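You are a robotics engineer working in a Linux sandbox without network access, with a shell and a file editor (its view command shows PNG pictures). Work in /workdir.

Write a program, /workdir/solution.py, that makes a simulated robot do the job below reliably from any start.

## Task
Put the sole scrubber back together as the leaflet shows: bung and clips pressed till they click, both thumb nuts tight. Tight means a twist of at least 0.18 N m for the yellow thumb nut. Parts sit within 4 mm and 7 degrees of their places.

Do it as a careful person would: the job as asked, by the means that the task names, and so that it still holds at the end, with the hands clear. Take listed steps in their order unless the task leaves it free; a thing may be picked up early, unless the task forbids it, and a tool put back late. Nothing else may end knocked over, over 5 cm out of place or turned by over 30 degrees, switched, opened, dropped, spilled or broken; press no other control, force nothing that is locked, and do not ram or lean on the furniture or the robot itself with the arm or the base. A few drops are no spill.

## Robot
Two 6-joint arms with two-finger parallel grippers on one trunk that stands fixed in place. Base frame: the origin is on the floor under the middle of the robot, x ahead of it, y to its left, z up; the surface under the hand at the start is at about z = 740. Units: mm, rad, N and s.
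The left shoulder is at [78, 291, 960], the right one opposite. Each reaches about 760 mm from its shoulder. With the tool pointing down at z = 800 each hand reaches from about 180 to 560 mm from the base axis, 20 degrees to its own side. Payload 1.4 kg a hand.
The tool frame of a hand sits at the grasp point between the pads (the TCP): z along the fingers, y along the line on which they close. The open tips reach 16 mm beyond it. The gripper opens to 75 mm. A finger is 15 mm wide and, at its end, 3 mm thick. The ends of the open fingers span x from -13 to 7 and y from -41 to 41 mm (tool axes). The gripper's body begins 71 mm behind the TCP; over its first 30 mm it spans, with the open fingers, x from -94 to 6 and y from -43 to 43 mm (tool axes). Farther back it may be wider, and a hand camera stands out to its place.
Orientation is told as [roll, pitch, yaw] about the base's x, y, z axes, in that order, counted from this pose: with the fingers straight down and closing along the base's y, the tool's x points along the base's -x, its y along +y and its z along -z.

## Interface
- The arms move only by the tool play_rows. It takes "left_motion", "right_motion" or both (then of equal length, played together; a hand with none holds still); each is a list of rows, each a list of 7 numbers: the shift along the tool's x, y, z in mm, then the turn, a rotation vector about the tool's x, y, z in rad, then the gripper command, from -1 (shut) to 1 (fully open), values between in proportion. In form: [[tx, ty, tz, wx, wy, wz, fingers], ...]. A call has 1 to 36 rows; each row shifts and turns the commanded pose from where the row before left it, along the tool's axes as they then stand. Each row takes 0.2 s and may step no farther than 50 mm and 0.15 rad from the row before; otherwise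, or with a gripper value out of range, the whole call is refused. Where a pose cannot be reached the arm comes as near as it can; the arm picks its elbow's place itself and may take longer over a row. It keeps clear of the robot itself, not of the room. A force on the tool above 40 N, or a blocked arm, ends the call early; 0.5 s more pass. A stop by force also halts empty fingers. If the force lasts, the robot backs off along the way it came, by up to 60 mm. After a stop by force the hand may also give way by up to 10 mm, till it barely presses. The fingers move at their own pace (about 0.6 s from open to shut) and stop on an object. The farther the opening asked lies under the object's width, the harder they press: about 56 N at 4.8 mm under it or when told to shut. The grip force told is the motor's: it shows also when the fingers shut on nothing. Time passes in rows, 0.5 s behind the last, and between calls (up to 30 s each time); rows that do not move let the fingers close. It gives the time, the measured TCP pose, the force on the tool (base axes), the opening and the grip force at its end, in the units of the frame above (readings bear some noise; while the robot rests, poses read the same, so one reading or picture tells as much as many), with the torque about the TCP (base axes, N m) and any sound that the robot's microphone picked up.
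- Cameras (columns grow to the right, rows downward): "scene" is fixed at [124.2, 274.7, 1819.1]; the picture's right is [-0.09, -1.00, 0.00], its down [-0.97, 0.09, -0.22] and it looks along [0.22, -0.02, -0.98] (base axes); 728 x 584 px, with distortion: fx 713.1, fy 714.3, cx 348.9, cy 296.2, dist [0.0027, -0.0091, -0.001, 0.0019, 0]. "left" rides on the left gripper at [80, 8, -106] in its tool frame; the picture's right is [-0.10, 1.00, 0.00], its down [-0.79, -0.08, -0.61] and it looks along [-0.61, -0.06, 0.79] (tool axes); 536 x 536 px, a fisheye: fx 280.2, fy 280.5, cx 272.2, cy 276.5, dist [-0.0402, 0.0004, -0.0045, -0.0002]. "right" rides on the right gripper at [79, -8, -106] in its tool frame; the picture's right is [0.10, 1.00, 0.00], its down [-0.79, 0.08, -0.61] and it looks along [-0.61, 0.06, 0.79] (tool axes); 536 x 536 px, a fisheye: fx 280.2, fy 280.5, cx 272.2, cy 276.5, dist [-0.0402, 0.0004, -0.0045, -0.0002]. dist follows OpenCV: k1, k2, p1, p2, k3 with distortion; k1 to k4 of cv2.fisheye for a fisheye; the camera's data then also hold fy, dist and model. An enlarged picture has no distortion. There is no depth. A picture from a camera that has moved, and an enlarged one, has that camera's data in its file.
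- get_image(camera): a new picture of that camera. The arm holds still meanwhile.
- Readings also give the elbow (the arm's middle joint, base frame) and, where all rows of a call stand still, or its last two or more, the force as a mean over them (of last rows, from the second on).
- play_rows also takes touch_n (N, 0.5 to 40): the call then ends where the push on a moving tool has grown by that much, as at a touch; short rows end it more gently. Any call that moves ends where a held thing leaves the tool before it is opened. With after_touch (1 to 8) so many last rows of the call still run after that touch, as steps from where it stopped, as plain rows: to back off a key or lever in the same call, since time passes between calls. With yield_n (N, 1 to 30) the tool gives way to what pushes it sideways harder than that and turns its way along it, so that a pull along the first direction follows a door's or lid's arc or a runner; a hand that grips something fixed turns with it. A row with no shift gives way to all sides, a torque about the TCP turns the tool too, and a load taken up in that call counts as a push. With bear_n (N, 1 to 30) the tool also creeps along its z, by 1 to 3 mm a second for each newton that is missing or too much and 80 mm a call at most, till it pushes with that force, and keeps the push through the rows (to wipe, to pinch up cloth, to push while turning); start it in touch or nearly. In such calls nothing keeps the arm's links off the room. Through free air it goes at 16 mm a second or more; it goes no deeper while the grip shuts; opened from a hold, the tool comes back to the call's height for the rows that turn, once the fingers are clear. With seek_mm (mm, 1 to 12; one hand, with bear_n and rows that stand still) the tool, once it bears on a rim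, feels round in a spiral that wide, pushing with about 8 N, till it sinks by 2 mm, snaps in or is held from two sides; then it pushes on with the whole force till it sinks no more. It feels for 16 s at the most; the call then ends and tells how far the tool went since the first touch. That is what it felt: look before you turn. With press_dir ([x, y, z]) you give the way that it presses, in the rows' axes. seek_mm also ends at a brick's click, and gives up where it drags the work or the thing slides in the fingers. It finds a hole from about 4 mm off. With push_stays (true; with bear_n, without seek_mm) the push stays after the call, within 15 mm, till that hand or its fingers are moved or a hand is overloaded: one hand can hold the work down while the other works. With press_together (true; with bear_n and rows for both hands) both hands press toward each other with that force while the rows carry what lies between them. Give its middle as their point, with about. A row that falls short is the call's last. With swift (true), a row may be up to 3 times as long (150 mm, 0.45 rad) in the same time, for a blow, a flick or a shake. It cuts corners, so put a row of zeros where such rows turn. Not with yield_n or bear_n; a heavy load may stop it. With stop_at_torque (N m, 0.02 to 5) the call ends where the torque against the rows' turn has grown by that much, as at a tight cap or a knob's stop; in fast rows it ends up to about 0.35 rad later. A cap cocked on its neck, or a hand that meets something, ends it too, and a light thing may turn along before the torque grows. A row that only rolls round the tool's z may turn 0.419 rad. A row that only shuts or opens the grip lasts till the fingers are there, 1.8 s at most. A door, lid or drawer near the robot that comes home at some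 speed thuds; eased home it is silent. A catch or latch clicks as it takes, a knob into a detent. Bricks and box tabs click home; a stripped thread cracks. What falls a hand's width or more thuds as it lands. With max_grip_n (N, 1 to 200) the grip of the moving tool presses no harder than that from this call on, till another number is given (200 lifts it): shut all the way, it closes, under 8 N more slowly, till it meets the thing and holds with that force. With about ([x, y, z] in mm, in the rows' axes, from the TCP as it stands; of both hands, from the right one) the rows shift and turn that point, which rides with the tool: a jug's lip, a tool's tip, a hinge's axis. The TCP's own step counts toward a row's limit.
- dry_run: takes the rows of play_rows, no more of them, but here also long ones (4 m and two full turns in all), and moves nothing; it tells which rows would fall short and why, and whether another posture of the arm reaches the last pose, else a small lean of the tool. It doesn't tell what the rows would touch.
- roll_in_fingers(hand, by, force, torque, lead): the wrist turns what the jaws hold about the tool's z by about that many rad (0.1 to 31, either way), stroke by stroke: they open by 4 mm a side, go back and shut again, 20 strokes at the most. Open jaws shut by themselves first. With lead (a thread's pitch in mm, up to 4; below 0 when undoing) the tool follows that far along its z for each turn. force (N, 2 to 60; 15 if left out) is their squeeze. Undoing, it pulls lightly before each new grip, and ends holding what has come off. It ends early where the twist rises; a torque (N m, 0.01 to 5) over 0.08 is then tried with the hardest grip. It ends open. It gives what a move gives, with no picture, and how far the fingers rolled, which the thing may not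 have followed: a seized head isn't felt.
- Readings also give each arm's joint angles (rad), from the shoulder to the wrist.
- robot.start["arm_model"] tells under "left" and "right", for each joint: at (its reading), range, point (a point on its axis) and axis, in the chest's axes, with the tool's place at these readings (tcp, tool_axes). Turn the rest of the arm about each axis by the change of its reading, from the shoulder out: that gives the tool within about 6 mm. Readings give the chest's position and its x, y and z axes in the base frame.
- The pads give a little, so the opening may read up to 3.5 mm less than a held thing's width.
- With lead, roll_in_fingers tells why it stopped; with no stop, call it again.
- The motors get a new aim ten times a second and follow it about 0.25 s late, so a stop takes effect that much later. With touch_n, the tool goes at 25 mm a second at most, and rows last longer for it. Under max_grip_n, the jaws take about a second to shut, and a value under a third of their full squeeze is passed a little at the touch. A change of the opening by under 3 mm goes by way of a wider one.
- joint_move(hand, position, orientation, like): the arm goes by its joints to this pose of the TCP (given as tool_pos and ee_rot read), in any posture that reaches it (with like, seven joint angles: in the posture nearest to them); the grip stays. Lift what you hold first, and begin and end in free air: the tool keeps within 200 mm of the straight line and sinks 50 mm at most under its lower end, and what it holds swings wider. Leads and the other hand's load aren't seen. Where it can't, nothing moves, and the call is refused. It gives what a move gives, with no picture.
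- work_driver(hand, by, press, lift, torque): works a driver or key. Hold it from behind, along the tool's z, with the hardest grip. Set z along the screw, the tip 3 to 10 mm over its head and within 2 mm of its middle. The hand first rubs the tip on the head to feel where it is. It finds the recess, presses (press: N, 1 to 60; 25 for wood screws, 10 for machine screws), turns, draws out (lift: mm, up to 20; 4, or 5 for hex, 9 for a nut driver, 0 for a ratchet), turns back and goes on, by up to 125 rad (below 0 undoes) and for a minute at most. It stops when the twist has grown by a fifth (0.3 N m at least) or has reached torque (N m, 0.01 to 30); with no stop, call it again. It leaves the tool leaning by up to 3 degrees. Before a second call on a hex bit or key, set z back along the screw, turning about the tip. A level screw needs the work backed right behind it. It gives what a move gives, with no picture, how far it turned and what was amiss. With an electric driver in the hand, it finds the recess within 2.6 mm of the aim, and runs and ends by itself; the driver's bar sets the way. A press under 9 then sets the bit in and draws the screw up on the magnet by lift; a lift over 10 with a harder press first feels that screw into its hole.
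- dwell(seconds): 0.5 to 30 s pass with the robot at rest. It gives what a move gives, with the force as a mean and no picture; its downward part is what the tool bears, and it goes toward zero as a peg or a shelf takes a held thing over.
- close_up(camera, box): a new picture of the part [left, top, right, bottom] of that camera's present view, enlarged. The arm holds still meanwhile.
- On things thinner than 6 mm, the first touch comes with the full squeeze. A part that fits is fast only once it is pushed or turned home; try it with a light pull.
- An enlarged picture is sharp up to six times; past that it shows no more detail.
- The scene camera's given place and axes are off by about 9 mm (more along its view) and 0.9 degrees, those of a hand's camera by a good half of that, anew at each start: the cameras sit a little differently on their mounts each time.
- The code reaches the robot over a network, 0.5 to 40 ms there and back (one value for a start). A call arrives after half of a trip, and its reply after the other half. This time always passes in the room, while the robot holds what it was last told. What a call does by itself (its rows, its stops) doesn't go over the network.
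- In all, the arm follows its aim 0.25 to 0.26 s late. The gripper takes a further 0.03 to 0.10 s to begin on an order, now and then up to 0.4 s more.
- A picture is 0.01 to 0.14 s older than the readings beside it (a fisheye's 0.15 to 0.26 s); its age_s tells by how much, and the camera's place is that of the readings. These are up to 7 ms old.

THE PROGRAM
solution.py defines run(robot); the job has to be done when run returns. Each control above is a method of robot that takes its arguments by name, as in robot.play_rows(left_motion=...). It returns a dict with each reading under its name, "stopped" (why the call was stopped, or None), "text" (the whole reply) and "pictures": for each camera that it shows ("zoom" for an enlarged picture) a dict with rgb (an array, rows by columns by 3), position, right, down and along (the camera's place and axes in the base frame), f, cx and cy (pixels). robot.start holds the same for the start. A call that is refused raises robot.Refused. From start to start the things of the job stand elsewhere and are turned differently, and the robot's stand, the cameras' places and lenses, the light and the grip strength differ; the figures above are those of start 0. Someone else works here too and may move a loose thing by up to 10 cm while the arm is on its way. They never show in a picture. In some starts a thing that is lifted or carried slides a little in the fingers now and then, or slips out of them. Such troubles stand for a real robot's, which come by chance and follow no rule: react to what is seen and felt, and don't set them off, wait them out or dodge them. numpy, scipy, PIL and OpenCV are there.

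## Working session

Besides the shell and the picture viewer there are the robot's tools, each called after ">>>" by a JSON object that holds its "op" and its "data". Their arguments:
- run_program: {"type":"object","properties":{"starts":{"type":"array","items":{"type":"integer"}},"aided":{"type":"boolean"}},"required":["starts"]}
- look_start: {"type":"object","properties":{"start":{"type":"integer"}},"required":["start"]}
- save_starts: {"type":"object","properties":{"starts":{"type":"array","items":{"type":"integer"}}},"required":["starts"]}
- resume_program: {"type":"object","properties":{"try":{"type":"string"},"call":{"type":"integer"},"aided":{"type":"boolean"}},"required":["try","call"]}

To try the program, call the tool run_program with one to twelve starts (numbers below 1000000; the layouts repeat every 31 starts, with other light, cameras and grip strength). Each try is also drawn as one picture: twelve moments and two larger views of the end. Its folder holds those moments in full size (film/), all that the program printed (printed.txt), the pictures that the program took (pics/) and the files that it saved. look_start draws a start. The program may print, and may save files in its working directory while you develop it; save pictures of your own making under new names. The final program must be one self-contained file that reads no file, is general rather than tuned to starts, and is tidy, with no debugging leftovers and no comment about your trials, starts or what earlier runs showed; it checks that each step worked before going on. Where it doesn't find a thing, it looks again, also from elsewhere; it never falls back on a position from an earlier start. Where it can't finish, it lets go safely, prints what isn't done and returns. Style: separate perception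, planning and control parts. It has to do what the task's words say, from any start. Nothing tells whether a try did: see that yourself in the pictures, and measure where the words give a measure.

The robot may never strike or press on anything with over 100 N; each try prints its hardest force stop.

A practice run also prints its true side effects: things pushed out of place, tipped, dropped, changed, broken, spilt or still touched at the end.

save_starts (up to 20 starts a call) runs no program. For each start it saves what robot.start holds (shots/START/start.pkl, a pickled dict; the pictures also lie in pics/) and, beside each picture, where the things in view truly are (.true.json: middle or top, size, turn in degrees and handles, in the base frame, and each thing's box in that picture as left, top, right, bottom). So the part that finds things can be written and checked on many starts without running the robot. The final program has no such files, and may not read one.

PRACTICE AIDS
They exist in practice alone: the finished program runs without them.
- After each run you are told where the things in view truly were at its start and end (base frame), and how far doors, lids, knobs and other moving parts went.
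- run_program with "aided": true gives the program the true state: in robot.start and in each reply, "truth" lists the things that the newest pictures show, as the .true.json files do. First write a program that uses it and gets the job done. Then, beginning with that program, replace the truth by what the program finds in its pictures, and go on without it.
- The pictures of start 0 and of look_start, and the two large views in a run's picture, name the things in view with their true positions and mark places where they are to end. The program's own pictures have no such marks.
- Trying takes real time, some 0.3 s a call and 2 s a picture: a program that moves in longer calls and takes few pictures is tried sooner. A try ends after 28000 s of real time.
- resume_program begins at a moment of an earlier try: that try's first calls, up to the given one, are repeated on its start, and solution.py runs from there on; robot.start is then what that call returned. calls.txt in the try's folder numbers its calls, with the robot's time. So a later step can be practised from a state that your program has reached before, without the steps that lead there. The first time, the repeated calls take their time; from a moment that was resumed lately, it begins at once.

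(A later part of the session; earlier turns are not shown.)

```bash
cd /workdir && cat src/f_models.py src/p_plan.py
```

```text
# =============================================================================
# What the things look like
#
# The work frame lies in the middle of the scrubber's top face, with x toward the soap ring and y toward the studs.
# A part's frame lies in the middle of its underside, the roller's in the middle of its axle.
# =============================================================================


@dataclass(frozen=True)
class Colour:
    """A hue in degrees with its width and usual chroma.

    Without a hue it is darkness below the brightness `strength`, with chroma counting `width` times as brightness.
    """
    hue: float
    width: float
    strength: float


RED, ORANGE, YELLOW = Colour(3, 10, 0.75), Colour(21, 7, 0.85), Colour(45, 7, 0.85)
GREEN, TEAL, BLUE = Colour(155, 12, 0.3), Colour(186, 18, 0.38), Colour(223, 14, 0.25)
WOOD, PRINT = Colour(33, 7, 0.5), Colour(176, 18, 0.17)
DARK, BLACK, DULL = Colour(None, 0, 0.75), Colour(None, 1.5, 0.75), Colour(None, 0, 1.6)
ANY = math.nan

TABLE = -72.0
TABLE_HEIGHT = 740.0
BOARD_TOP = TABLE + 9
WELL_Y = -39.0
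STUDS = ((-85.0, 50.25), (85.0, 50.25))
STUD_TOP = 72.0
THREAD_LENGTH = 7.0
RING = (113.05, -51.55)
BUTTON = (-113.05, -54.65)
WIDE_OPEN = 75.0

# A finger from tip to root: tool z, x of its back edge, and its inner and outer face's distance from the pad.
FINGER = ((16, -6, 0, 2.5), (0, -20, 0.6, 4.8), (-13, -32, 1, 7.7), (-32, -55, 4, 15), (-45, -80, 5.4, 20.7))
ROLL_AXIS = vec(-44, 0, 0)
PAD = vec(0, 0, 9)


@functools.lru_cache(maxsize=None)
def finger_solids(opening):
    return [Solid([(x, side * (opening / 2 + y), z) for z, back, *faces in pair for x in (7, back) for y in faces], 1, 1)
            for side in (-1, 1) for pair in zip(FINGER, FINGER[1:])]


@functools.lru_cache(maxsize=None)
def palm_solids(opening):
    carriers = [block((-98, 9), (side * (opening / 2 - 1), side * (opening / 2 + 29)), (-58, -45)) for side in (-1, 1)]
    return carriers + [block((-97, 9), (-47, 47), (-86, -56)), drum(29, (-200, -86), centre=ROLL_AXIS[:2])]


def gripper_solids(opening):
    return finger_solids(round(opening)) + palm_solids(round(opening))


CAMERA_SOLIDS = [block((72, 103), (-23, 23), (-136, -104)), block((-15, 75), (-12, 12), (-135, -95))]
ROLL_MOTOR = block((-141, -70), (-30, 30), (-205, -135))
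TRUNK = [block((-75, 158), (-425, 425), (860, 898))] + [drum(50, (898, 1010), centre=(60, y)) for y in (-300, 300)]


def housing(*shades):
    return [block((-137.6, -56), (-87.8, 87.8), (-60, -0.55), *shades),
            block((56, 137.6), (-87.8, 87.8), (-60, -0.55), *shades),
            block((-56, 56), (-87.8, -77.75), (-60, -0.55), *shades),
            block((-56, 56), (0.4, 87.8), (-60, -0.55), *shades)]


SCRUBBER = Shape(TEAL, [
    *housing(1, 0.55),
    block((-138.6, 138.6), (-88.8, 88.8), (TABLE, -60), 0, 0),
    block((-56, 56), (-77.75, 0.4), (-60, -26)),
    *(block((-39.7, 39.7), (y - 2.05, y + 2.05), (0, 1.7), 0, 0) for y in 17.05 + 16 * np.arange(4)),
    drum(8.7, (0, 4.1), 0, 0, centre=BUTTON),
    drum(21.2, (0, 20.2), 0, 0, centre=RING),
    drum(17.2, (19.2, 20.5), centre=RING),
    *(drum(13.1, (0, 4), 0, ANY, centre=stud) for stud in STUDS),
    *(drum(6, (0, 76), centre=stud) for stud in STUDS),
    *(block((side * 58, side * 82), (-51, -25), (0, 22)) for side in (-1, 1))])

SCRUBBER_BODY = [
    *housing(),
    block((-139, 139), (-89, 89), (TABLE, -52)),
    block((-160, 160), (-13, 13), (TABLE, TABLE + 7)),
    block((-40, 40), (15, 67), (0, 2)),
    drum(12, (0, 7), centre=BUTTON),
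    drum(21.2, (0, 20.2), centre=RING),
    *(drum(13.1, (0, 4), centre=stud) for stud in STUDS),
    *(drum(4.75, (0, STUD_TOP), centre=stud) for stud in STUDS),
    *(block((side * x[0], side * x[1]), (WELL_Y - y, WELL_Y + y), z) for side in (-1, 1)
      for x, y, z in (((50, 56), 39, (-52, -35)), ((60, 72), 10, (0, 18)), ((76, 79), 11.5, (0, 15))))]

# The leaflet's frame lies under the middle of its lower edge. Each drawing: middle and half size on the sheet.
SHEET = Pose(turn((math.radians(69), 0, 0)), (0, 3, 8))
DRAWINGS = ((-152, 221, 40, 26), (-51, 216, 49, 27), (50, 216, 46, 27), (151, 214, 36, 24), (-151, 127, 36, 24),
            (-50, 124, 32, 21), (50, 124, 32, 21), (151, 126, 36, 23), (-100, 47, 43, 28), (102, 45, 53, 33))
LEAFLET = Shape(PRINT, [block((x - w, x + w), (y - h, y + h), (-1, 0), 1, 1) for x, y, w, h in DRAWINGS])
LEAFLET_BODY = Solid([(x, y, z) for x in (-214, 214) for y, z in ((-2, 0), (106, 290), (147, 290), (147, 0))])
WALL = block((-1500, 1500), (150, 400), (0, 1200))

ON_SIDE = turn((0, math.pi / 2, 0))
ON_BACK = turn((math.pi / 2, 0, 0))
ON_HEAD = turn((math.pi, 0, 0))
ROUND = [turn_z(angle) for angle in np.arange(24) * math.pi / 12]
TWO_WAYS = [np.eye(3), turn_z(math.pi)]


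@dataclass(eq=False)
class Hold:
    """A way to grip a part: the tool's yaw on it, the height of the fingertips on it, and its width there."""
    yaw: float
    tips: float
    width: float
    cost: float = 0.0


@dataclass(eq=False)
class Kind:
    """A sort of thing: its looks and body, the turns that leave it alike, the ways it can rest, and its seats.

    It first meets the scrubber at `entry` above a seat, finds its opening if it is off by less than `play` along x
    and y, and may be pressed on once it is lower than `inside`.
    """
    name: str
    shape: Shape
    body: list
    alike: list
    rests: list
    holds: tuple = ()
    seats: tuple = ()
    entry: float = 0.0
    inside: float = 0.0
    play: tuple = (1.0, 1.0)
    clicks: bool = False

    def __post_init__(self):
        self.corners = np.vstack([solid.corners for solid in self.body])
        self.skin = np.vstack([solid.skin(6) for solid in self.body])
        self.middle = (self.corners.min(axis=0) + self.corners.max(axis=0)) / 2

    def resting(self, R, x, y, level):
        """Its pose when turned by R, with its middle over x, y and its lowest point on a level."""
        middle = R @ self.middle
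        return Pose(R, (x - middle[0], y - middle[1], level - (self.corners @ R[2]).min()))

    def gap(self, pose, other):
        """Distance and angle between two near poses, leaving out any spin that doesn't show."""
        angles = rotvec_of(pose.R.T @ other.R)
        if len(self.alike) > 2:
            angles[2 if self.alike is ROUND else 0] = 0
        return np.linalg.norm(pose(self.middle) - other(self.middle)), np.linalg.norm(angles)


def bung():
    solids = [drum(11, (6.8, 20.8), 1, 0.6), drum(11, (20.8, 22), 1, 0.7, top_radius=9.7), drum(6.5, (0, 6.8), 0.6, 0.6)]
    return Kind("drain bung", Shape(RED, solids, True), solids, ROUND, [np.eye(3), ON_SIDE, ON_HEAD],
                holds=(Hold(0, 11, 22),), seats=(upright(0, WELL_Y, -59),), entry=7, inside=12, play=(1, 1), clicks=True)


def sieve():
    solids = [block((-55, 55), (-38, 38), (0, 2)), block((-3, 3), (-15, 15), (2, 16))]
    dots = grid([-5, -4, -3, -2, -1, 1, 2, 3, 4, 5], range(-3, 4), [0]) * 9.17 + (0, 0, 2)
    return Kind("sieve", Dots(DULL, solids, dots, 2.3), solids, TWO_WAYS, [np.eye(3)],
                holds=(Hold(math.pi / 2, 5, 6),), seats=(upright(0, WELL_Y, -35),), entry=35, inside=29, play=(2.5, 2.5))


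def roller():
    bristles = Solid(np.vstack([shaft(23.6, (-46, 46)).corners, shaft(21, (-50, 50)).corners]), 1, 1, fuzz=1.0)
    solids = [bristles, shaft(14, (-51, 51), 1, 1), shaft(4, (-74, -51), 0, 0), shaft(4, (51, 74), 0, 0)]
    alike = [flip @ turn((angle, 0, 0)) for flip in TWO_WAYS for angle in np.arange(24) * math.pi / 12]
    return Kind("roller brush", Shape(BLUE, solids, True), [shaft(23, (-50.5, 50.5)), shaft(4, (-74.5, 74.5))], alike, [np.eye(3)],
                holds=(Hold(0, -8, 47),), seats=(upright(0, WELL_Y, 8),), entry=14, inside=8, play=(1.5, 1.8))


def clip():
    bridge = (-8.6, 8.6), (-14, 14), (18.4, 27.1)
    legs = [block((-8.5, 8.5), (side * 10.15, side * 13.9), (0, 19.6), 0.8, 0.8) for side in (-1, 1)]
    return Kind("axle clip", Shape(ORANGE, [rounded(*bridge, 1.25, 1, 0.8), *legs], True), [block(*bridge), *legs], TWO_WAYS,
                [np.eye(3), ON_SIDE, ON_BACK, ON_HEAD],
                holds=(Hold(0, 11, 28), Hold(math.pi / 2, 17.5, 17, 0.3)),
                seats=(upright(-66, WELL_Y, 0), upright(66, WELL_Y, 0)), entry=18, inside=11, play=(2, 0.9), clicks=True)


def brush():
    bristles = Solid(np.vstack([drum(27.8, (7, 48)).corners, drum(25, (3, 52)).corners]), 1, 1, fuzz=1.0)
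    solids = [drum(16, (50, 55), 0, 0.5), drum(5.25, (54.5, 55.05), 0.6, 0.6), bristles]
    return Kind("side brush", Shape(BLACK, solids, edge_colour=DULL), [drum(28, (3, 52)), drum(16, (0, 55))], ROUND,
                [np.eye(3), ON_SIDE],
                holds=(Hold(0, 28, 55), Hold(0, 14, 55, 0.1)), seats=tuple(upright(*stud, 4) for stud in STUDS),
                entry=68, inside=61, play=(1.2, 1.2))


def nut():
    solids = [drum(15, (5, 16), 1, 0.6), drum(4.3, (15.5, 16.05), 0.25, 0.25), drum(9, (0, 5), 0.6, 0.6)]
    return Kind("thumb nut", Shape(YELLOW, solids, True), solids, ROUND, [np.eye(3), ON_SIDE, ON_HEAD],
                holds=(Hold(0, 4.5, 30),), seats=tuple(upright(*stud, 66) for stud in STUDS), entry=6, inside=3.5, play=(0.8, 0.8))


def bottle():
    solids = [drum(17, (0, 3.6), 0.7, 0.7), drum(17.1, (3.6, 57.2), 0.3, 0.3), drum(17, (57.2, 59), 1, 1),
              drum(17, (59, 70.2), 1, 1, top_radius=11.3), drum(11.3, (70.2, 85), 0.3, 0.3)]
    return Kind("soap bottle", Shape(GREEN, solids, True), [drum(17, (0, 62)), drum(11.3, (62, 85))], ROUND,
                [np.eye(3), ON_SIDE], holds=(Hold(0, 38, 34), Hold(0, 70, 22.5, 0.3)), seats=(upright(*RING, 0),),
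                entry=20, inside=14, play=(1, 1))


STEPS = BUNG, SIEVE, ROLLER, CLIP, BRUSH, NUT, BOTTLE = bung(), sieve(), roller(), clip(), brush(), nut(), bottle()


# =============================================================================
# Planning
# =============================================================================

TILTS = np.radians(np.arange(-45, 76, 7.5))
TIP_CORNERS = np.array([(7, 0, 16), (-6, 0, 16), (-20, 0, 0)], float)
GAPS = ((10.0, 0.0), (6.0, 0.3), (3.5, 0.9))
RELEASE_GAP = 3.5
LEAST_SLACK = 5.0
STOPOVER_HEIGHT = 30.0
DEAD_END = 10.0
STROKE_STEP, STROKE_STEPS, STROKE_OPENING = math.radians(7.5), 16, 41.0
CLEAR_SIGHT = unit(vec(-0.3, 0, 1))


@functools.lru_cache(maxsize=None)
def gripper_skin(opening):
    """Points all over the gripper, and the room in mm that each should keep."""
    fingers = [solid.skin(5 if solid.middle[2] > -13 else 9) for solid in finger_solids(opening)]
    rest = [solid.skin(15) for solid in palm_solids(opening) + CAMERA_SOLIDS + [ROLL_MOTOR]]
    points = np.vstack(fingers + rest)
    return points, np.clip(2.5 + 0.1 * (16 - points[:, 2]), 2.5, 12), len(rest[-1])


def hold_pose(hold, tilt):
    """The tool's pose in a part's frame when it holds the part with a tilt."""
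    tool = tool_pose(np.zeros(3), hold.yaw, tilt)
    tool = tool.shifted(-tool(PAD))
    return tool.shifted(UP * (hold.tips - tool(TIP_CORNERS)[:, 2].min()))


def backed_off(tool):
    return tool.shifted(-45 * tool.R[:, 2])


@dataclass
class Held:
    """A part in a hand, with its pose in the tool's frame."""
    kind: Kind
    hand: str
    width: float
    grip: Pose

    def tool_for(self, pose, height=0.0):
        return pose.shifted(UP * height) @ self.grip.inv()


@dataclass
class Grasp:
    """A hand, a hold and a tilt for a kind of part."""
    kind: Kind
    hand: str
    hold: Hold
    tilt: float

    @property
    def cost(self):
        return self.hold.cost + 0.8 * abs(self.tilt - 0.25)

    def held(self, lift=np.zeros(3)):
        """The part as this grasp holds it, with the tool shifted along the part's axes."""
        return Held(self.kind, self.hand, self.hold.width, hold_pose(self.hold, self.tilt).shifted(lift).inv())


def grasps_of(kind):
    return sorted((Grasp(kind, *way) for way in itertools.product(HANDS, kind.holds, TILTS)), key=lambda grasp: grasp.cost)


@dataclass
class Pick:
    """How to take a thing: the tool's pose on it, the way out from there, and how wide the fingers open."""
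    grasp: Grasp
    held: Held
    tool: Pose
    way_out: np.ndarray
    opening: float
    cost: float

    def path(self):
        return [self.tool, self.tool.shifted(UP * 12), self.tool.shifted(UP * 12 + self.way_out)]


class Planner:
    """Chooses grips and paths that the arms reach and that keep clear of all that is known."""

    def __init__(self, calibration, world, without=None):
        self.calibration, self.world = calibration, world
        placed = world.obstacles(without) + [(TRUNK, calibration.stand())]
        self.solids = [solid.placed(pose) for solids, pose in placed for solid in solids]

    def distance(self, points, enough, table=TABLE - 2):
        """Each point's distance from the table and the obstacles, as far as it is below `enough`."""
        flat = points.reshape(-1, 3).astype(np.float32)
        columns = np.ascontiguousarray(flat.T)
        distance = np.minimum(columns[2] - table, enough)
        for solid in self.solids:
            low, high = solid.corners.min(axis=0) - enough, solid.corners.max(axis=0) + enough
            near = np.nonzero((columns[2] < high[2]) & (columns[0] > low[0]) & (columns[0] < high[0])
                              & (columns[1] > low[1]) & (columns[1] < high[1]))[0]
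            distance[near] = np.minimum(distance[near], solid.depth(flat[near]))
        return distance.reshape(points.shape[:-1])

    def clearance(self, tools, joints, opening, load=None, least=0.0):
        """The share of the wanted room that the gripper and its load keep at each tool pose, 1 being all of it."""
        skin, wanted, motor = gripper_skin(round(opening))
        points = np.repeat(skin[None], len(tools), axis=0)
        unroll = Rotation.from_rotvec(joints[:, 5:] * UP * self.calibration.arms["left"].roll_sense).as_matrix()
        points[:, -motor:] = (points[:, -motor:] - ROLL_AXIS) @ unroll + ROLL_AXIS
        if load is not None:
            points = np.concatenate([points, np.repeat(load[None], len(tools), axis=0)], axis=1)
            wanted = np.concatenate([wanted, np.full(len(load), 2.0)])
        points = points @ np.array([tool.R.T for tool in tools]) + np.array([tool.p for tool in tools])[:, None]
        wanted = np.maximum(wanted, least)
        return np.minimum((self.distance(points, wanted.max()) / wanted).min(axis=1), 1)

    def costs(self, hand, chains, opening):
        """What it costs to pass through each chain of tool poses, for want of reach and room (inf: impossible)."""
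        joints, slack = self.calibration.solve(hand, [tool for chain in chains for tool in chain])
        joints, slack = joints.reshape(len(chains), -1, 6), slack.reshape(len(chains), -1).min(axis=1)
        across, down = np.array([chain[0].R[2, 1:] for chain in chains]).T
        room = np.where((slack > LEAST_SLACK) & (down < -0.45) & (np.abs(across) < 0.6), 1.0, 0.0)
        for stage in range(joints.shape[1]):
            alive = np.nonzero(room > 0.2)[0]
            if len(alive):
                tools = [chains[index][stage] for index in alive]
                room[alive] = np.minimum(room[alive], self.clearance(tools, joints[alive, stage], opening))
        posture = 0.05 * np.abs(joints[:, 0, 5]) + 0.1 * np.abs(joints[:, 0, 4] - math.pi / 2) + 0.6 * np.abs(across)
        return np.where(room > 0.2, 3 * (1 - room) + np.clip(1 - slack / 30, 0, 1) + posture, np.inf)

    def best_pick(self, thing, grasp, near=None):
        """The cheapest way to take a thing with a grasp, or None."""
        kind, heights = thing.kind, thing.pose(thing.kind.corners)[:, 2]
        ways = []
        for part in (thing.pose @ Pose(R) for R in kind.alike):
            tool = grasp.held().tool_for(part)
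            lift = max(heights.min() + 3 - tool(TIP_CORNERS)[:, 2].min(), 0)
            if lift < 6 and tool.R[2, 2] < -0.45 and abs(tool.R[2, 1]) < (0.6 if kind is ROLLER else 0.3):
                ways.append((grasp.held(lift * part.R[2]), tool.shifted(UP * lift)))
        best = None
        for gap, gap_cost in GAPS if ways else ():
            opening = min(grasp.hold.width + 2 * gap, WIDE_OPEN)
            picks = []
            for held, tool in ways:
                rise = max(heights.max() - tool(TIP_CORNERS)[:, 2].min() + 10, 32)
                cost = gap_cost + grasp.cost + (3 * near.gap(tool)[1] if near else 0)
                picks += [Pick(grasp, held, tool, UP * rise, opening, cost),
                          Pick(grasp, held, tool, tool.R[:, 2] * rise / tool.R[2, 2], opening, cost + 0.3)]
            chains = [[pick.tool, pick.tool.toward(pick.path()[2], 0.5), pick.path()[2]] for pick in picks]
            for pick, cost in zip(picks, self.costs(grasp.hand, chains, opening)):
                pick.cost += cost
            for pick in sorted(picks, key=lambda pick: pick.cost):
                if pick.cost >= (best.cost if best else np.inf):
                    break
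                if self.lifts_freely(thing, pick):
                    best = pick
            if best and best.cost < grasp.cost + 0.5:
                break
        return best

    def lifts_freely(self, thing, pick):
        """Whether the palm spares the thing, and the thing comes out without brushing anything."""
        skin = thing.pose(thing.kind.skin)
        in_tool = pick.tool.inv()(skin)
        if min(solid.depth(in_tool).min() for solid in palm_solids(round(pick.opening))) < 6:
            return False
        distance = self.distance(np.stack([skin + UP * 12 + pick.way_out * share for share in (0, 0.5, 1)]), 4.0)
        return distance[1:].min() >= min(distance[0].min() - 0.5, 3.0)

    def lowering_costs(self, held, poses, height):
        """What it costs to lower a held part from a height into each of some poses, and to let it go."""
        chains = [[held.tool_for(pose, z) for z in np.linspace(0, height, 2 + int(height / 35))] for pose in poses]
        return self.costs(held.hand, chains, held.width + 2 * RELEASE_GAP)

    def best_place(self, held, seat, near=None):
        """The cheapest turn of a seat for a held part, and its cost."""
        turned = [seat @ Pose(R) for R in held.kind.alike]
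        costs = self.lowering_costs(held, turned, hover_height(held.kind, seat))
        costs += [0.5 * near.gap(held.tool_for(pose))[1] if near else 0 for pose in turned]
        return turned[costs.argmin()], costs.min()

    def choose(self, thing, seats):
        """The cheapest way on for a thing: its cost, a Pick, and one of the seats or else a stopover."""
        picks, best = [], (np.inf, None, None)
        for grasp in grasps_of(thing.kind):
            pick = self.best_pick(thing, grasp) if grasp.cost < best[0] else None
            picks += [pick] if pick else []
            for seat in seats if pick and pick.cost < best[0] else ():
                best = min(best, (pick.cost + self.best_place(pick.held, seat)[1], pick, seat), key=cost_of)
        picks = best_few(picks, lambda pick: (pick.cost, pick.grasp))
        if picks and best[0] > picks[0].cost + 2:
            cost, index, pose = self.best_stopover([(pick.cost, pick.held) for pick in picks], seats)
            best = min(best, (cost + 1, picks[index], pose), key=cost_of)
        return best

    def best_stopover(self, ways, seats):
        """Where on the table a part is best set down, to be gripped anew for one of some seats.

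        It can be held in several `ways`, each with its cost. Gives the cost, the way's index and the part's pose.
        """
        kind = ways[0][1].kind
        onward = [(grasp.cost + min(self.best_place(grasp.held(), seat)[1] for seat in seats), grasp) for grasp in grasps_of(kind)]
        onward = [(cost, grasp.held()) for cost, grasp in best_few(onward, lambda pair: pair) if cost < np.inf]
        good_enough = ways[0][0] + min(map(cost_of, onward), default=DEAD_END) + 0.8
        best, spots = (np.inf, 0, None), self.free_spots(kind, [held.hand for _, held in ways[:1] + onward[:1]])
        for rest in kind.rests:
            for x, y, _ in spots:
                poses = [kind.resting(yaw @ rest @ flip, x, y, TABLE) for flip in TWO_WAYS for yaw in ROUND]
                down = np.array([cost + self.lowering_costs(held, poses, STOPOVER_HEIGHT) for cost, held in ways])
                if down.min() >= best[0]:
                    continue
                up = np.full(len(poses), DEAD_END + ways[0][0] + poses[0].lean)
                for cost, held in onward:
                    up = np.minimum(up, cost + self.lowering_costs(held, poses, STOPOVER_HEIGHT + 15))
                up = up.min() if kind.alike is ROUND and rest is kind.rests[0] else np.minimum(up, np.roll(up, len(ROUND)))
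                way, index = np.unravel_index((down + up).argmin(), down.shape)
                best = min(best, ((down + up).min(), way, poses[index]), key=cost_of)
                if best[0] < good_enough:
                    return best
            if best[0] < DEAD_END + ways[0][0]:
                break
        return best

    def free_spots(self, kind, hands):
        """Places on the table with room for a part, those in easy reach of some hands first."""
        spots = grid(np.arange(*self.world.extent[0], 40), np.arange(*self.world.extent[1], 35), [TABLE + 4])
        room = kind.shape.size / 2 + 28
        spots = spots[(self.world.ground.depth(spots) < 10 - kind.shape.size / 2) & (self.distance(spots, room, -np.inf) >= room)]
        feet = [self.calibration.stand()(self.calibration.arms[hand].foot) for hand in hands]
        awkward = sum((np.linalg.norm((spots - foot)[:, :2], axis=1) - 400) ** 2 for foot in feet)
        return spots[np.argsort(awkward)[:40]]

    def best_stroke(self, seat):
        """The cheapest long clockwise stroke round a seated nut: its cost, the hand, and the tool's poses."""
        best = np.inf, None, None
        for grasp in grasps_of(NUT):
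            if grasp.cost > best[0]:
                break
            tools = [grasp.held().tool_for(seat @ Pose(turn_z(-angle))) for angle in np.arange(0, 6.28, STROKE_STEP)]
            along = self.costs(grasp.hand, [[tool, tool.shifted(UP * 4)] for tool in tools], STROKE_OPENING)
            worst = self.costs(grasp.hand, [[backed_off(tool)] for tool in tools], STROKE_OPENING)
            for count in range(1, STROKE_STEPS + 2):
                worst = np.maximum(worst, np.roll(along, 1 - count))
                first = worst.argmin()
                cost = grasp.cost + worst[first] + 2.5 * (STROKE_STEPS + 1) / count
                best = min(best, (cost, grasp.hand, (2 * tools)[first:first + count]), key=cost_of) if count > 4 else best
        return best

    def first_free(self, hand, tools, room):
        """The first of some tool poses that the arm reaches and that keeps so much room, or None."""
        joints, slack = self.calibration.solve(hand, tools)
        for tool, angles in itertools.compress(zip(tools, joints), slack > 2 * LEAST_SLACK):
            if self.clearance([tool], angles[None], WIDE_OPEN, least=room)[0] >= 1:
                return tool
        return None

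    def lookout(self, hand, target, earlier=()):
        """A tool pose whose camera looks down on a target, unlike some earlier ones, or None."""
        toward = target - self.calibration.stand()(self.calibration.arms[hand].foot)
        bearing, options = math.atan2(toward[1], toward[0]), []
        for swing, tilt, distance in grid(both_ways(1.2, 0.4), np.arange(-0.45, 0.7, 0.18), range(290, 520, 45)):
            tool = tool_pose(np.zeros(3), bearing + swing, tilt)
            tool = tool.shifted(target - tool(self.calibration.mounts[hand].p + distance * CLEAR_SIGHT))
            cost = distance / 250 + abs(tilt + 0.1) + 0.2 * abs(swing)
            cost += sum(max(1.5 - np.linalg.norm(other.p - tool.p) / 100, 0) for other in earlier)
            if tool.p[2] > STUD_TOP + 45:
                options.append((cost, tool))
        return self.first_free(hand, [tool for _, tool in sorted(options, key=lambda option: option[0])], 45)

    def parking(self, hand):
        """A tool pose that leaves the table to the other arm."""
        foot = self.calibration.arms[hand].foot
        bearings = np.sign(foot[1]) * vec(1.1, 0.9, 1.3, 1.5, 0.7, 1.7, 0.5)
        tools = [self.calibration.stand() @ tool_pose((*(foot + turn_z(bearing)[:, 0] * 235)[:2], 1015), bearing)
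                 for bearing in bearings]
        return self.first_free(hand, tools, 70) or self.first_free(hand, tools, 35) or tools[0]

    def route(self, hand, start, goal, opening, load=None):
        """Joint angles to pass through from one set to another, and the share of the wanted room that they keep."""
        ends = [start, goal]
        tools = [self.calibration.tool(hand, joints) for joints in ends]
        enough = self.clearance(tools, np.array(ends), opening, load, 14).min() - 0.05
        ways = [[], *([a] for end in tools for a in self.raised(hand, end))]
        ways += [[a, b] for a in self.raised(hand, tools[0]) for b in self.raised(hand, tools[1])]
        ways = sorted(([start, *way, goal] for way in ways), key=lambda way: sum(map(joint_gap, way, way[1:])))
        rooms, best, best_room = {}, None, -np.inf
        for way in ways:
            room = 1.0
            for a, b in zip(way, way[1:]):
                key = a.tobytes(), b.tobytes()
                if key not in rooms and room > best_room:
                    joints = np.linspace(a, b, math.ceil(joint_gap(a, b) / 18) + 2)
                    rooms[key] = self.clearance([self.calibration.tool(hand, q) for q in joints], joints, opening, load, 14).min()
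                room = min(room, rooms.get(key, -np.inf))
            if room > best_room:
                best, best_room = way, room
            if room >= enough:
                break
        return best, best_room

    def raised(self, hand, tool):
        """Joint angles that hold the tool higher, and nearer to the arm's foot where that is needed."""
        inward = unit((self.calibration.stand()(self.calibration.arms[hand].foot) - tool.p) * (1, 1, 0))
        found = []
        for height in (z for z in (30, 75, 120, 165, 215) if z > tool.p[2] - 20):
            pulls = [tool.shifted(UP * (height - tool.p[2]) + inward * pull) for pull in (0, 25, 50, 90, 140, 200, -50, -100)]
            joints, slack = self.calibration.solve(hand, pulls)
            found += list(joints[slack > LEAST_SLACK][[0, 2] if (slack > LEAST_SLACK).sum() > 2 else slice(1)])
        return found


def cost_of(option):
    return option[0]


def best_few(options, cost_and_grasp):
    """The cheapest option for each hand, hold and rough tilt, the cheapest first."""
    kept = {}
    for option in sorted(options, key=lambda option: cost_and_grasp(option)[0]):
        grasp = cost_and_grasp(option)[1]
        kept.setdefault((grasp.hand, grasp.hold, grasp.tilt // 0.39), option)
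    return list(kept.values())[:6]


def next_tap(kind, landings):
    """The likeliest offset of an opening from its expected place, after a part has missed it at some offsets."""
    offsets = level_shifts(6, 0.25)
    chance = 1 / (1 + np.sum(offsets ** 2, axis=1) / 6) ** 2
    for landing in landings:
        chance *= 1 - 0.92 * np.exp(-0.7 * np.sum(((offsets - landing)[:, :2] / kind.play) ** 2, axis=1) ** 2)
    return offsets[chance.argmax()]


def joint_gap(a, b):
    """About how many mm the gripper goes between two sets of joint angles."""
    return np.linalg.norm((b - a) * (450, 450, 400, 250, 200, 130))


def hover_height(kind, seat):
    """How far above its seat a part waits before it goes in."""
    return max(kind.entry, -seat.p[2] + 5) + 16
```

```bash
cd /workdir && cat src/g_calib.py src/h_find.py
```

```text
# =============================================================================
# Perception: where the hands and cameras truly are
# =============================================================================


def read_pose(reply, hand):
    return Pose(Rotation.from_euler("xyz", reply[hand + "_ee_rot"]).as_matrix() @ TOOL_DOWN, reply[hand + "_tool_pos"])


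@dataclass
class Capture:
    """A hand camera's picture with the arm's joints and opening at that moment."""
    hand: str
    joints: np.ndarray
    opening: float
    picture: dict
    white: np.ndarray


def wrist_sag(joints):
    """How far the wrist's joints give under the gripper's weight."""
    sag = np.zeros_like(joints)
    sag[..., 3] = 0.0165 * np.sin(joints[..., 1:4].sum(axis=-1))
    sag[..., 4] = 0.0107 * np.cos(joints[..., 4])
    return sag


class Calibration:
    """A Kalman filter for the scrubber's place (x, y, z, yaw) and for each arm's joint, foot and camera errors."""

    JOINT_ERRORS = {"left": slice(4, 10), "right": slice(18, 24)}
    FOOT_ERRORS = {"left": slice(10, 12), "right": slice(24, 26)}
    CAMERA_ERRORS = {"left": slice(12, 18), "right": slice(26, 32)}
    CAMERA_SPREAD = spread_of(0.009, 7.0)
    STEPS = np.eye(32) * 1e-4

    def __init__(self, start):
        self.arms = {hand: Kinematics(start, hand) for hand in HANDS}
        self.mounts = {hand: read_pose(start, hand).inv() @ View(start["pictures"][hand]).pose for hand in HANDS}
        self.state = np.zeros(32)
        self.state[2] = TABLE_HEIGHT - TABLE
        self.covariance = np.diag(np.square([50, 50, 4, 0.1] + ([0.03] * 6 + [0.014] * 2 + [0] * 6) * 2))
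        for hand in HANDS:
            self.covariance[self.CAMERA_ERRORS[hand], self.CAMERA_ERRORS[hand]] = self.CAMERA_SPREAD

    def stand(self, hand=None, state=None):
        """The robot's base frame in the work frame, as it leans for one of the arms."""
        state = self.state if state is None else state
        lean = Pose().turned((*state[self.FOOT_ERRORS[hand]], 0), self.arms[hand].foot) if hand else Pose()
        return upright(*state[:4]).inv() @ lean

    def tool(self, hand, joints, state=None):
        errors = (self.state if state is None else state)[self.JOINT_ERRORS[hand]] + wrist_sag(joints)
        return self.stand(hand, state) @ self.arms[hand].tool_at(joints + errors)

    def camera(self, hand, joints, state=None):
        error = (self.state if state is None else state)[self.CAMERA_ERRORS[hand]]
        return self.tool(hand, joints, state) @ Pose().nudged(error).inv() @ self.mounts[hand]

    def solve(self, hand, tools):
        """The joint readings that truly give these tool poses, and the slack in mm that is left at each."""
        stand, arm = self.stand(hand).inv(), self.arms[hand]
        joints, reach = arm.solve(stand.R @ np.array([tool.R for tool in tools]), stand([tool.p for tool in tools]))
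        joints = joints - self.state[self.JOINT_ERRORS[hand]]
        joints = joints - wrist_sag(joints)
        return joints, np.minimum(reach, arm.room(joints))

    def shot(self, capture):
        view = View(capture.picture)
        view.pose = self.camera(capture.hand, capture.joints)
        return Shot(view, capture.white, [(gripper_solids(capture.opening), self.tool(capture.hand, capture.joints)),
                                          (TRUNK, self.stand())])

    def moved(self, hand, travel):
        """The joints' errors change a little with the way that they travel."""
        errors = self.JOINT_ERRORS[hand]
        self.covariance[errors, errors] += np.diag(np.minimum(travel / 0.5, 1) * 0.0035 ** 2)

    def set_camera(self, hand, fingers):
        """Takes the camera's error from a fit of the fingers in the tool's frame."""
        errors = self.CAMERA_ERRORS[hand]
        self.state[errors] = fingers.pose.twist
        self.covariance[errors, errors] = fingers.covariance + spread_of(0.002, 0.5)

    def set_scrubber(self, pose):
        """Moves the work frame to a first guess of the scrubber's pose."""
        placed = self.stand().inv() @ pose
        self.state[[0, 1, 3]] = *placed.p[:2], placed.yaw

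    def observe(self, capture, scrubber):
        """Learns from a fit of the scrubber in a capture's shot, unless it disagrees with all that is known."""
        in_camera = self.camera(capture.hand, capture.joints).inv() @ scrubber.pose

        def misfit(state):
            return (self.camera(capture.hand, capture.joints, state) @ in_camera).twist

        noise, state = scrubber.covariance + spread_of(0.0012, 0.2), self.state
        for _ in range(3):
            error = misfit(state)
            slopes = np.stack([(misfit(state + step) - error) / 1e-4 for step in self.STEPS], 1)
            error += slopes @ (self.state - state)
            doubt = np.linalg.inv(slopes @ self.covariance @ slopes.T + noise)
            gain = self.covariance @ slopes.T @ doubt
            state = self.state - gain @ error
        self.last = misfit(self.state), error @ doubt @ error  #DEV
        if error @ doubt @ error > 80:
            return False
        self.state, self.covariance = state, self.covariance - gain @ slopes @ self.covariance
        self.covariance = (self.covariance + self.covariance.T) / 2
        return True

    def doubt(self, capture):
        """By how many rad the scrubber may lie off its expected place in a capture."""
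        camera = self.camera(capture.hand, capture.joints)
        slopes = np.stack([(camera @ self.camera(capture.hand, capture.joints, self.state + step).inv()).twist / 1e-4
                           for step in self.STEPS], 1)
        spread = np.diag(slopes @ self.covariance @ slopes.T)
        return math.sqrt(spread[:3].sum() / 4 + spread[3:].sum() / (camera.p @ camera.p))


def fit_fingers(calibration, captures):
    """Fits the open fingers in the tool's frame, on what stays dark through several captures."""
    view = View(captures[0].picture)
    view.pose = calibration.mounts[captures[0].hand]
    light = np.max([capture.picture["rgb"] / capture.white for capture in captures], axis=0)
    view.rgb = np.clip(light * 200, 0, 255).astype(np.uint8)
    shot = Shot(view, np.full(3, 200, np.float32))
    fingers = Shape(DARK, finger_solids(WIDE_OPEN) + palm_solids(WIDE_OPEN)[:3])
    shifts = grid(both_ways(9, 1.5), both_ways(9, 1.5), both_ways(18, 2)) @ view.pose.R.T
    start, _ = search([shot], fingers, [Pose()], shifts, 1500)
    return fit_shape(shot, fingers, Pose(), Calibration.CAMERA_SPREAD, (8, 6, 4, 3, 3), start)


# =============================================================================
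# Perception: finding things
# =============================================================================


@dataclass(eq=False)
class Thing:
    """Something that was seen, and how well it matched its kind."""
    kind: Kind
    pose: Pose
    score: float

    @property
    def middle(self):
        return self.pose(self.kind.middle)


class Plan:
    """A patch of ground as a grid of points, onto which the images of several shots are laid."""

    def __init__(self, shots, x, y, level_at, step):
        self.shots, self.step = shots, step
        columns, rows = np.arange(*x, step), np.arange(*y, step)
        self.points = grid(columns, rows, [0]).reshape(len(columns), len(rows), 3)
        self.points[..., 2] = level_at(self.points)

    def blend(self, image_of):
        """The mean of the shots' images, the near and steep ones counting most, and where any shows the ground."""
        total, weight = np.zeros(self.points.shape[:2], np.float32), np.zeros(self.points.shape[:2], np.float32)
        for shot in self.shots:
            values, seen = shot.look_up(image_of(shot), self.points)
            worth = seen * view_worth(shot, self.points)
            total, weight = total + worth * values, weight + worth
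        return total / (weight + 1e-6), weight > 0.01

    def peaks(self, shape, size, count):
        """Places where a shape's stain stands out in a patch of about that size, the clearest first."""
        values, seen = self.blend(shape.stain)
        inner, outer, cover = (cv2.GaussianBlur(np.float32(image), (0, 0), share * size / self.step)
                               for image, share in ((values, 0.3), (values, 0.8), (seen, 0.8)))
        standout = (inner - outer / np.maximum(cover, 0.3)) * seen
        tops = np.nonzero((standout == ndimage.maximum_filter(standout, round(size / self.step))) & (standout > 0.06))
        return self.points[tops][np.argsort(-standout[tops])[:count]]


def view_worth(shot, points):
    """How well a shot would show things at some points: the nearer and the steeper, the better."""
    offset = shot.eye - points
    distance = np.linalg.norm(offset, axis=-1)
    return np.minimum(shot.view.focal[0] / distance, 1.5) ** 2 * (offset[..., 2] / distance) ** 2


def find_scrubber(shot):
    """A first guess of the scrubber's pose, with its studs away from the origin, and its likeness."""
    best = Pose(), -1.0
    for x, y, _ in Plan([shot], (100, 1000), (-900, 900), lambda _: -15, 20).peaks(SCRUBBER, 220, 2):
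        poses = [upright(x, y, 0, math.atan2(y, x) - math.pi / 2 + yaw) for yaw in both_ways(1.4, 0.14)]
        pose, _ = search([shot], SCRUBBER, poses, level_shifts(72, 12), 400)
        found = search([shot], SCRUBBER, [pose.turned(UP * yaw) for yaw in both_ways(0.1, 0.05)], level_shifts(12, 4), 900)
        best = max(best, found, key=lambda pair: pair[1])
    return best


def fit_scrubber(shot, doubt, lean=0.06):
    """Fits the scrubber, which may lie `doubt` rad off its place as the camera sees it."""
    start, radii = Pose(), (10, 6, 4, 3)
    if doubt > 0.015:
        start, radii = search_round_eye(shot, SCRUBBER, start, min(2.5 * doubt, 0.16))[0], (16, 10, 6, 4, 3)
    return fit_shape(shot, SCRUBBER, start, spread_of((lean, lean, 0.06), 15.0), radii)


def find_leaflet(shots):
    """The leaflet's pose behind the scrubber, and its likeness."""
    poses = [upright(0, 0, TABLE, yaw) @ SHEET for yaw in both_ways(0.1, 0.1)]
    shifts = grid(both_ways(500, 14), np.arange(60, 260, 14), [0])
    ranked = sorted(((search([shot], LEAFLET, poses, shifts, 250), shot) for shot in shots), key=lambda pair: -pair[0][1])
    (pose, _), best = ranked[0][0], [shot for _, shot in ranked[:3]]
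    pose, score = search(best, LEAFLET, [pose.turned(UP * yaw) for yaw in both_ways(0.1, 0.02)], level_shifts(21, 3), 600)
    return pose @ SHEET.inv(), score


def find_board(plan):
    """The draining board's solids: the wooden patch nearest to the scrubber, if there is one."""
    wooden = plan.blend(lambda shot: shot.image(WOOD, 1))[0] > 0.45
    labels, count = ndimage.label(ndimage.binary_opening(wooden, iterations=2))
    patches = [plan.points[labels == label] for label in range(1, count + 1)]
    patches = [patch for patch in patches if len(patch) * plan.step ** 2 > 5000]
    if not patches:
        return []
    patch = min(patches, key=lambda patch: np.linalg.norm(patch.mean(axis=0)))
    middle, size, angle = cv2.minAreaRect(np.float32(patch[:, :2]))
    outline = cv2.boxPoints((middle, (size[0] + plan.step, size[1] + plan.step), angle))
    return [Solid([(x, y, z) for x, y in outline for z in (TABLE, BOARD_TOP - 2)])]


def match_rest(shot, kind, rest, place, level, reach):
    """The likeliest pose for a thing that rests one way within reach of a place, and its likeness."""
    if isinstance(kind.shape, Dots):
        plane = upright(*place[:2], level)
        pose, _ = kind.shape.search(shot, plane, 0.6 * kind.shape.size + reach, np.arange(0, math.pi, 0.07), 1.5)
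        pose, score = kind.shape.search(shot, pose, 0.6 * kind.shape.size, both_ways(0.05, 0.02), 1.0)
        return pose, min(score / 0.8, 1)
    on_end = abs(rest[2, 2]) > 0.5
    yaws = ROUND if not on_end else ROUND[:1] if kind.alike is ROUND else ROUND[:12]
    step = max(kind.shape.size / 16, reach / 5)
    poses = [kind.resting(yaw @ rest, *place[:2], level) for yaw in yaws]
    pose, _ = search([shot], kind.shape, poses, level_shifts(reach, step), 200)
    poses = [pose.turned(UP * yaw, pose(kind.middle)) for yaw in (both_ways(0.17, 0.085) if len(yaws) > 1 else [0])]
    return search([shot], kind.shape, poses, level_shifts(step, step / 3), 600)


def identify(shots, kind, place, level, reach):
    """The likeliest way for a thing of a kind to rest within reach of a place, going by some shots, the best first."""
    best = None
    for rest in kind.rests:
        found = [match_rest(shot, kind, rest, place, level, reach) for shot in shots]
        score = np.average([score for _, score in found], weights=[view_worth(shot, place) for shot in shots])
        if best is None or score > best.score + (0.04 if best.pose.lean < 0.1 else 0):
            best = Thing(kind, found[0][0], score)
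        if best.score > 0.84 or best.score < 0.3:
            break
    return best


def best_shots(shots, place, size, count):
    """The shots that show most of a thing of some size at a place, and show it best."""
    around = place + grid(*[(-size / 2, size / 2)] * 2, (0, size / 2))
    worth = [shot.look_up(shot.view.rgb, around)[1].mean() ** 3 * view_worth(shot, place) for shot in shots]
    return [shots[index] for index in np.argsort(worth)[::-1][:count] if worth[index] > 0.1 * max(worth)]


def fit_part(shot, kind, guess, tight, loose, reach=(5, 5, 3.5)):
    """Fits a part near a guess, with the looser of two spreads only where that plainly does better."""
    start = kind.shape.nearby(shot, [guess], reach)
    near, far = (fit_shape(shot, kind.shape, guess, spread, (9, 6, 4.5, 3.5, 3), start) for spread in (tight, loose))
    return far if far.share > near.share + 0.05 else near


def fit_resting(shot, kind, guess):
    """Fits a part that rests on its level, or leans a little."""
    axes = guess.R.T
    return fit_part(shot, kind, guess, spread_of((0.004, 0.004, 0.15), (5, 5, 2.5), axes), spread_of(0.15, 6, axes))


def fit_any_rest(shot, kind, guesses, level):
    """Fits a part near some guesses; if none does well, also as it might rest there in other ways."""
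    def merit(fit):
        return fit.share + 0.1 * (fit.pose.lean < 0.3)

    best = max((fit_resting(shot, kind, guess) for guess in guesses), key=merit)
    if merit(best) > 0.8 or len(kind.rests) == 1:
        return best
    others = [match_rest(shot, kind, rest, best.pose(kind.middle), level, 8)[0] for rest in kind.rests]
    return max([best] + [fit_resting(shot, kind, guess) for guess in others], key=merit)


def fit_held(shot, kind, tool, grip):
    """Fits a part between the fingers, where it may have slid; `grip` is its pose in the tool's frame."""
    guess, axes = tool @ grip, grip.R.T
    tight, loose = spread_of(0.005, (2, 1, 2), axes), spread_of((0.04, 0.15, 0.04), (4, 1, 4), axes)
    fit = fit_part(shot, kind, guess, tight, loose)
    if fit.share < 0.9:
        swung = [guess.turned(tool.R[:, 1] * angle, tool(PAD)) for angle in both_ways(0.6, 0.1)]
        slid = kind.shape.nearby(shot, swung, (2, 16, 10.5))
        other = fit_part(shot, kind, slid, loose, loose)
        fit = other if other.share > fit.share + 0.04 else fit
    return fit


def fit_seated(shot, kind, seat):
    """Fits a part that should sit in its seat."""
    return fit_part(shot, kind, seat, spread_of(0.01, 0.8), spread_of(0.15, 6))


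class World:
    """What is known of the table: the leaflet, the board, the loose things and the parts that sit in their seats."""

    def __init__(self):
        self.backdrop = [([LEAFLET_BODY, WALL], upright(-150, 100, TABLE)), ([LEAFLET_BODY], upright(-350, 100, TABLE))]
        self.extent = (-520, 520), (-290, 290)
        self.board, self.ground = [], None
        self.loose, self.doubted, self.seated = [], [], []

    def set_leaflet(self, pose):
        """Until it is found, the leaflet is taken to be wherever it might stand."""
        self.backdrop = [([LEAFLET_BODY], pose), ([WALL], upright(0, pose.p[1], TABLE))]
        self.extent = self.extent[0], (pose.p[1] - 400, pose.p[1] + 150)

    def mark_ground(self):
        """Where things stand round about, there surely is table."""
        placed = [(SCRUBBER_BODY, Pose()), *self.bodies()]
        corners = np.vstack([pose(solid.corners) for solids, pose in placed for solid in solids])
        self.ground = Solid([(x, y, z) for x, y, _ in corners for z in (-500, 500)])

    def free_seats(self, kind):
        return [seat for seat in kind.seats if not any(taken is seat for _, taken in self.seated)]

    def credit(self, thing):
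        """A thing's score, less for each time that a close look didn't find it there."""
        misses = [old for old in self.doubted if old.kind is thing.kind and old.pose.gap(thing.pose)[0] < 15]
        return thing.score - 0.15 * len(misses)

    def candidates(self, kind):
        """The loose things of a kind, the surest first."""
        return sorted((thing for thing in self.loose if thing.kind is kind), key=lambda thing: -self.credit(thing))

    def lacks(self, kind):
        """Whether fewer things of a kind are surely known than are still needed."""
        return sum(self.credit(thing) > 0.7 for thing in self.candidates(kind)) < len(self.free_seats(kind))

    def level_at(self, places):
        """The height of what a thing would rest on at some places."""
        x, y = np.abs(places[..., 0]), places[..., 1]
        level = np.full(x.shape, TABLE)
        for board in self.board:
            level[board.depth(places * (1, 1, 0) + UP * (TABLE + 3)) < 0] = BOARD_TOP
        level[(x < 138) & (np.abs(y) < 88)] = 0
        level[(x < 56) & (np.abs(y - WELL_Y) < 39)] = -52 if self.free_seats(SIEVE) else -33
        return level

    def assembled(self):
        return [(kind.body, seat) for kind, seat in self.seated]

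    def screens(self):
        return [(SCRUBBER_BODY, Pose()), *self.backdrop, *self.assembled()]

    def bodies(self, without=None):
        things = [thing for kind in STEPS for thing in self.candidates(kind)[:len(self.free_seats(kind))]]
        return [(thing.kind.body, thing.pose) for thing in things if thing is not without]

    def obstacles(self, without=None):
        return [(self.board, Pose()), *self.screens(), *self.bodies(without)]

    def plan(self, shots, height):
        return Plan(shots, *self.extent, lambda places: self.level_at(places) + height, 4.0)

    def take_in(self, shots, kind):
        """Notes the things of a kind that some shots show, in place of those that were known there."""
        size = np.median(kind.shape.high - kind.shape.low)
        heights = (60, 20) if kind is BOTTLE else (kind.resting(np.eye(3), 0, 0, 3)(kind.middle)[2],)
        seen = []
        for place in np.vstack([self.plan(shots, height).peaks(kind.shape, size, len(kind.seats) + 3) for height in heights]):
            clearest = best_shots(shots, place, size, 2)
            if clearest:
                seen.append(identify(clearest, kind, place, self.level_at(place), 0.3 * kind.shape.size + 5))
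        self.loose = [thing for thing in self.loose
                      if thing.kind is not kind or not any(in_plain_sight(shot, thing) for shot in shots)]
        for thing in seen:
            self.note(thing)

    def note(self, new):
        """Keeps a thing, unless something that matches better stands in its place, or a seated part."""
        def near(middle):
            return np.linalg.norm((middle - new.middle)[:2]) < 0.5 * new.kind.shape.size + 5

        twins = [old for old in self.candidates(new.kind) if near(old.middle)]
        in_seat = any(near(seat.p) for kind, seat in self.seated if kind is new.kind)
        if new.score > 0.62 and not in_seat and all(new.score > old.score - 0.03 for old in twins):
            self.loose = [thing for thing in self.loose if thing not in twins] + [new]


def in_plain_sight(shot, thing):
    corners = thing.pose(thing.kind.corners[thing.kind.corners[:, 2] > thing.kind.middle[2]])
    seen = shot.view.inside(shot.view.project(corners), 25) & ~shot.hides(corners, 6.0)
    return seen.all() and view_worth(shot, thing.middle) > 0.4
```

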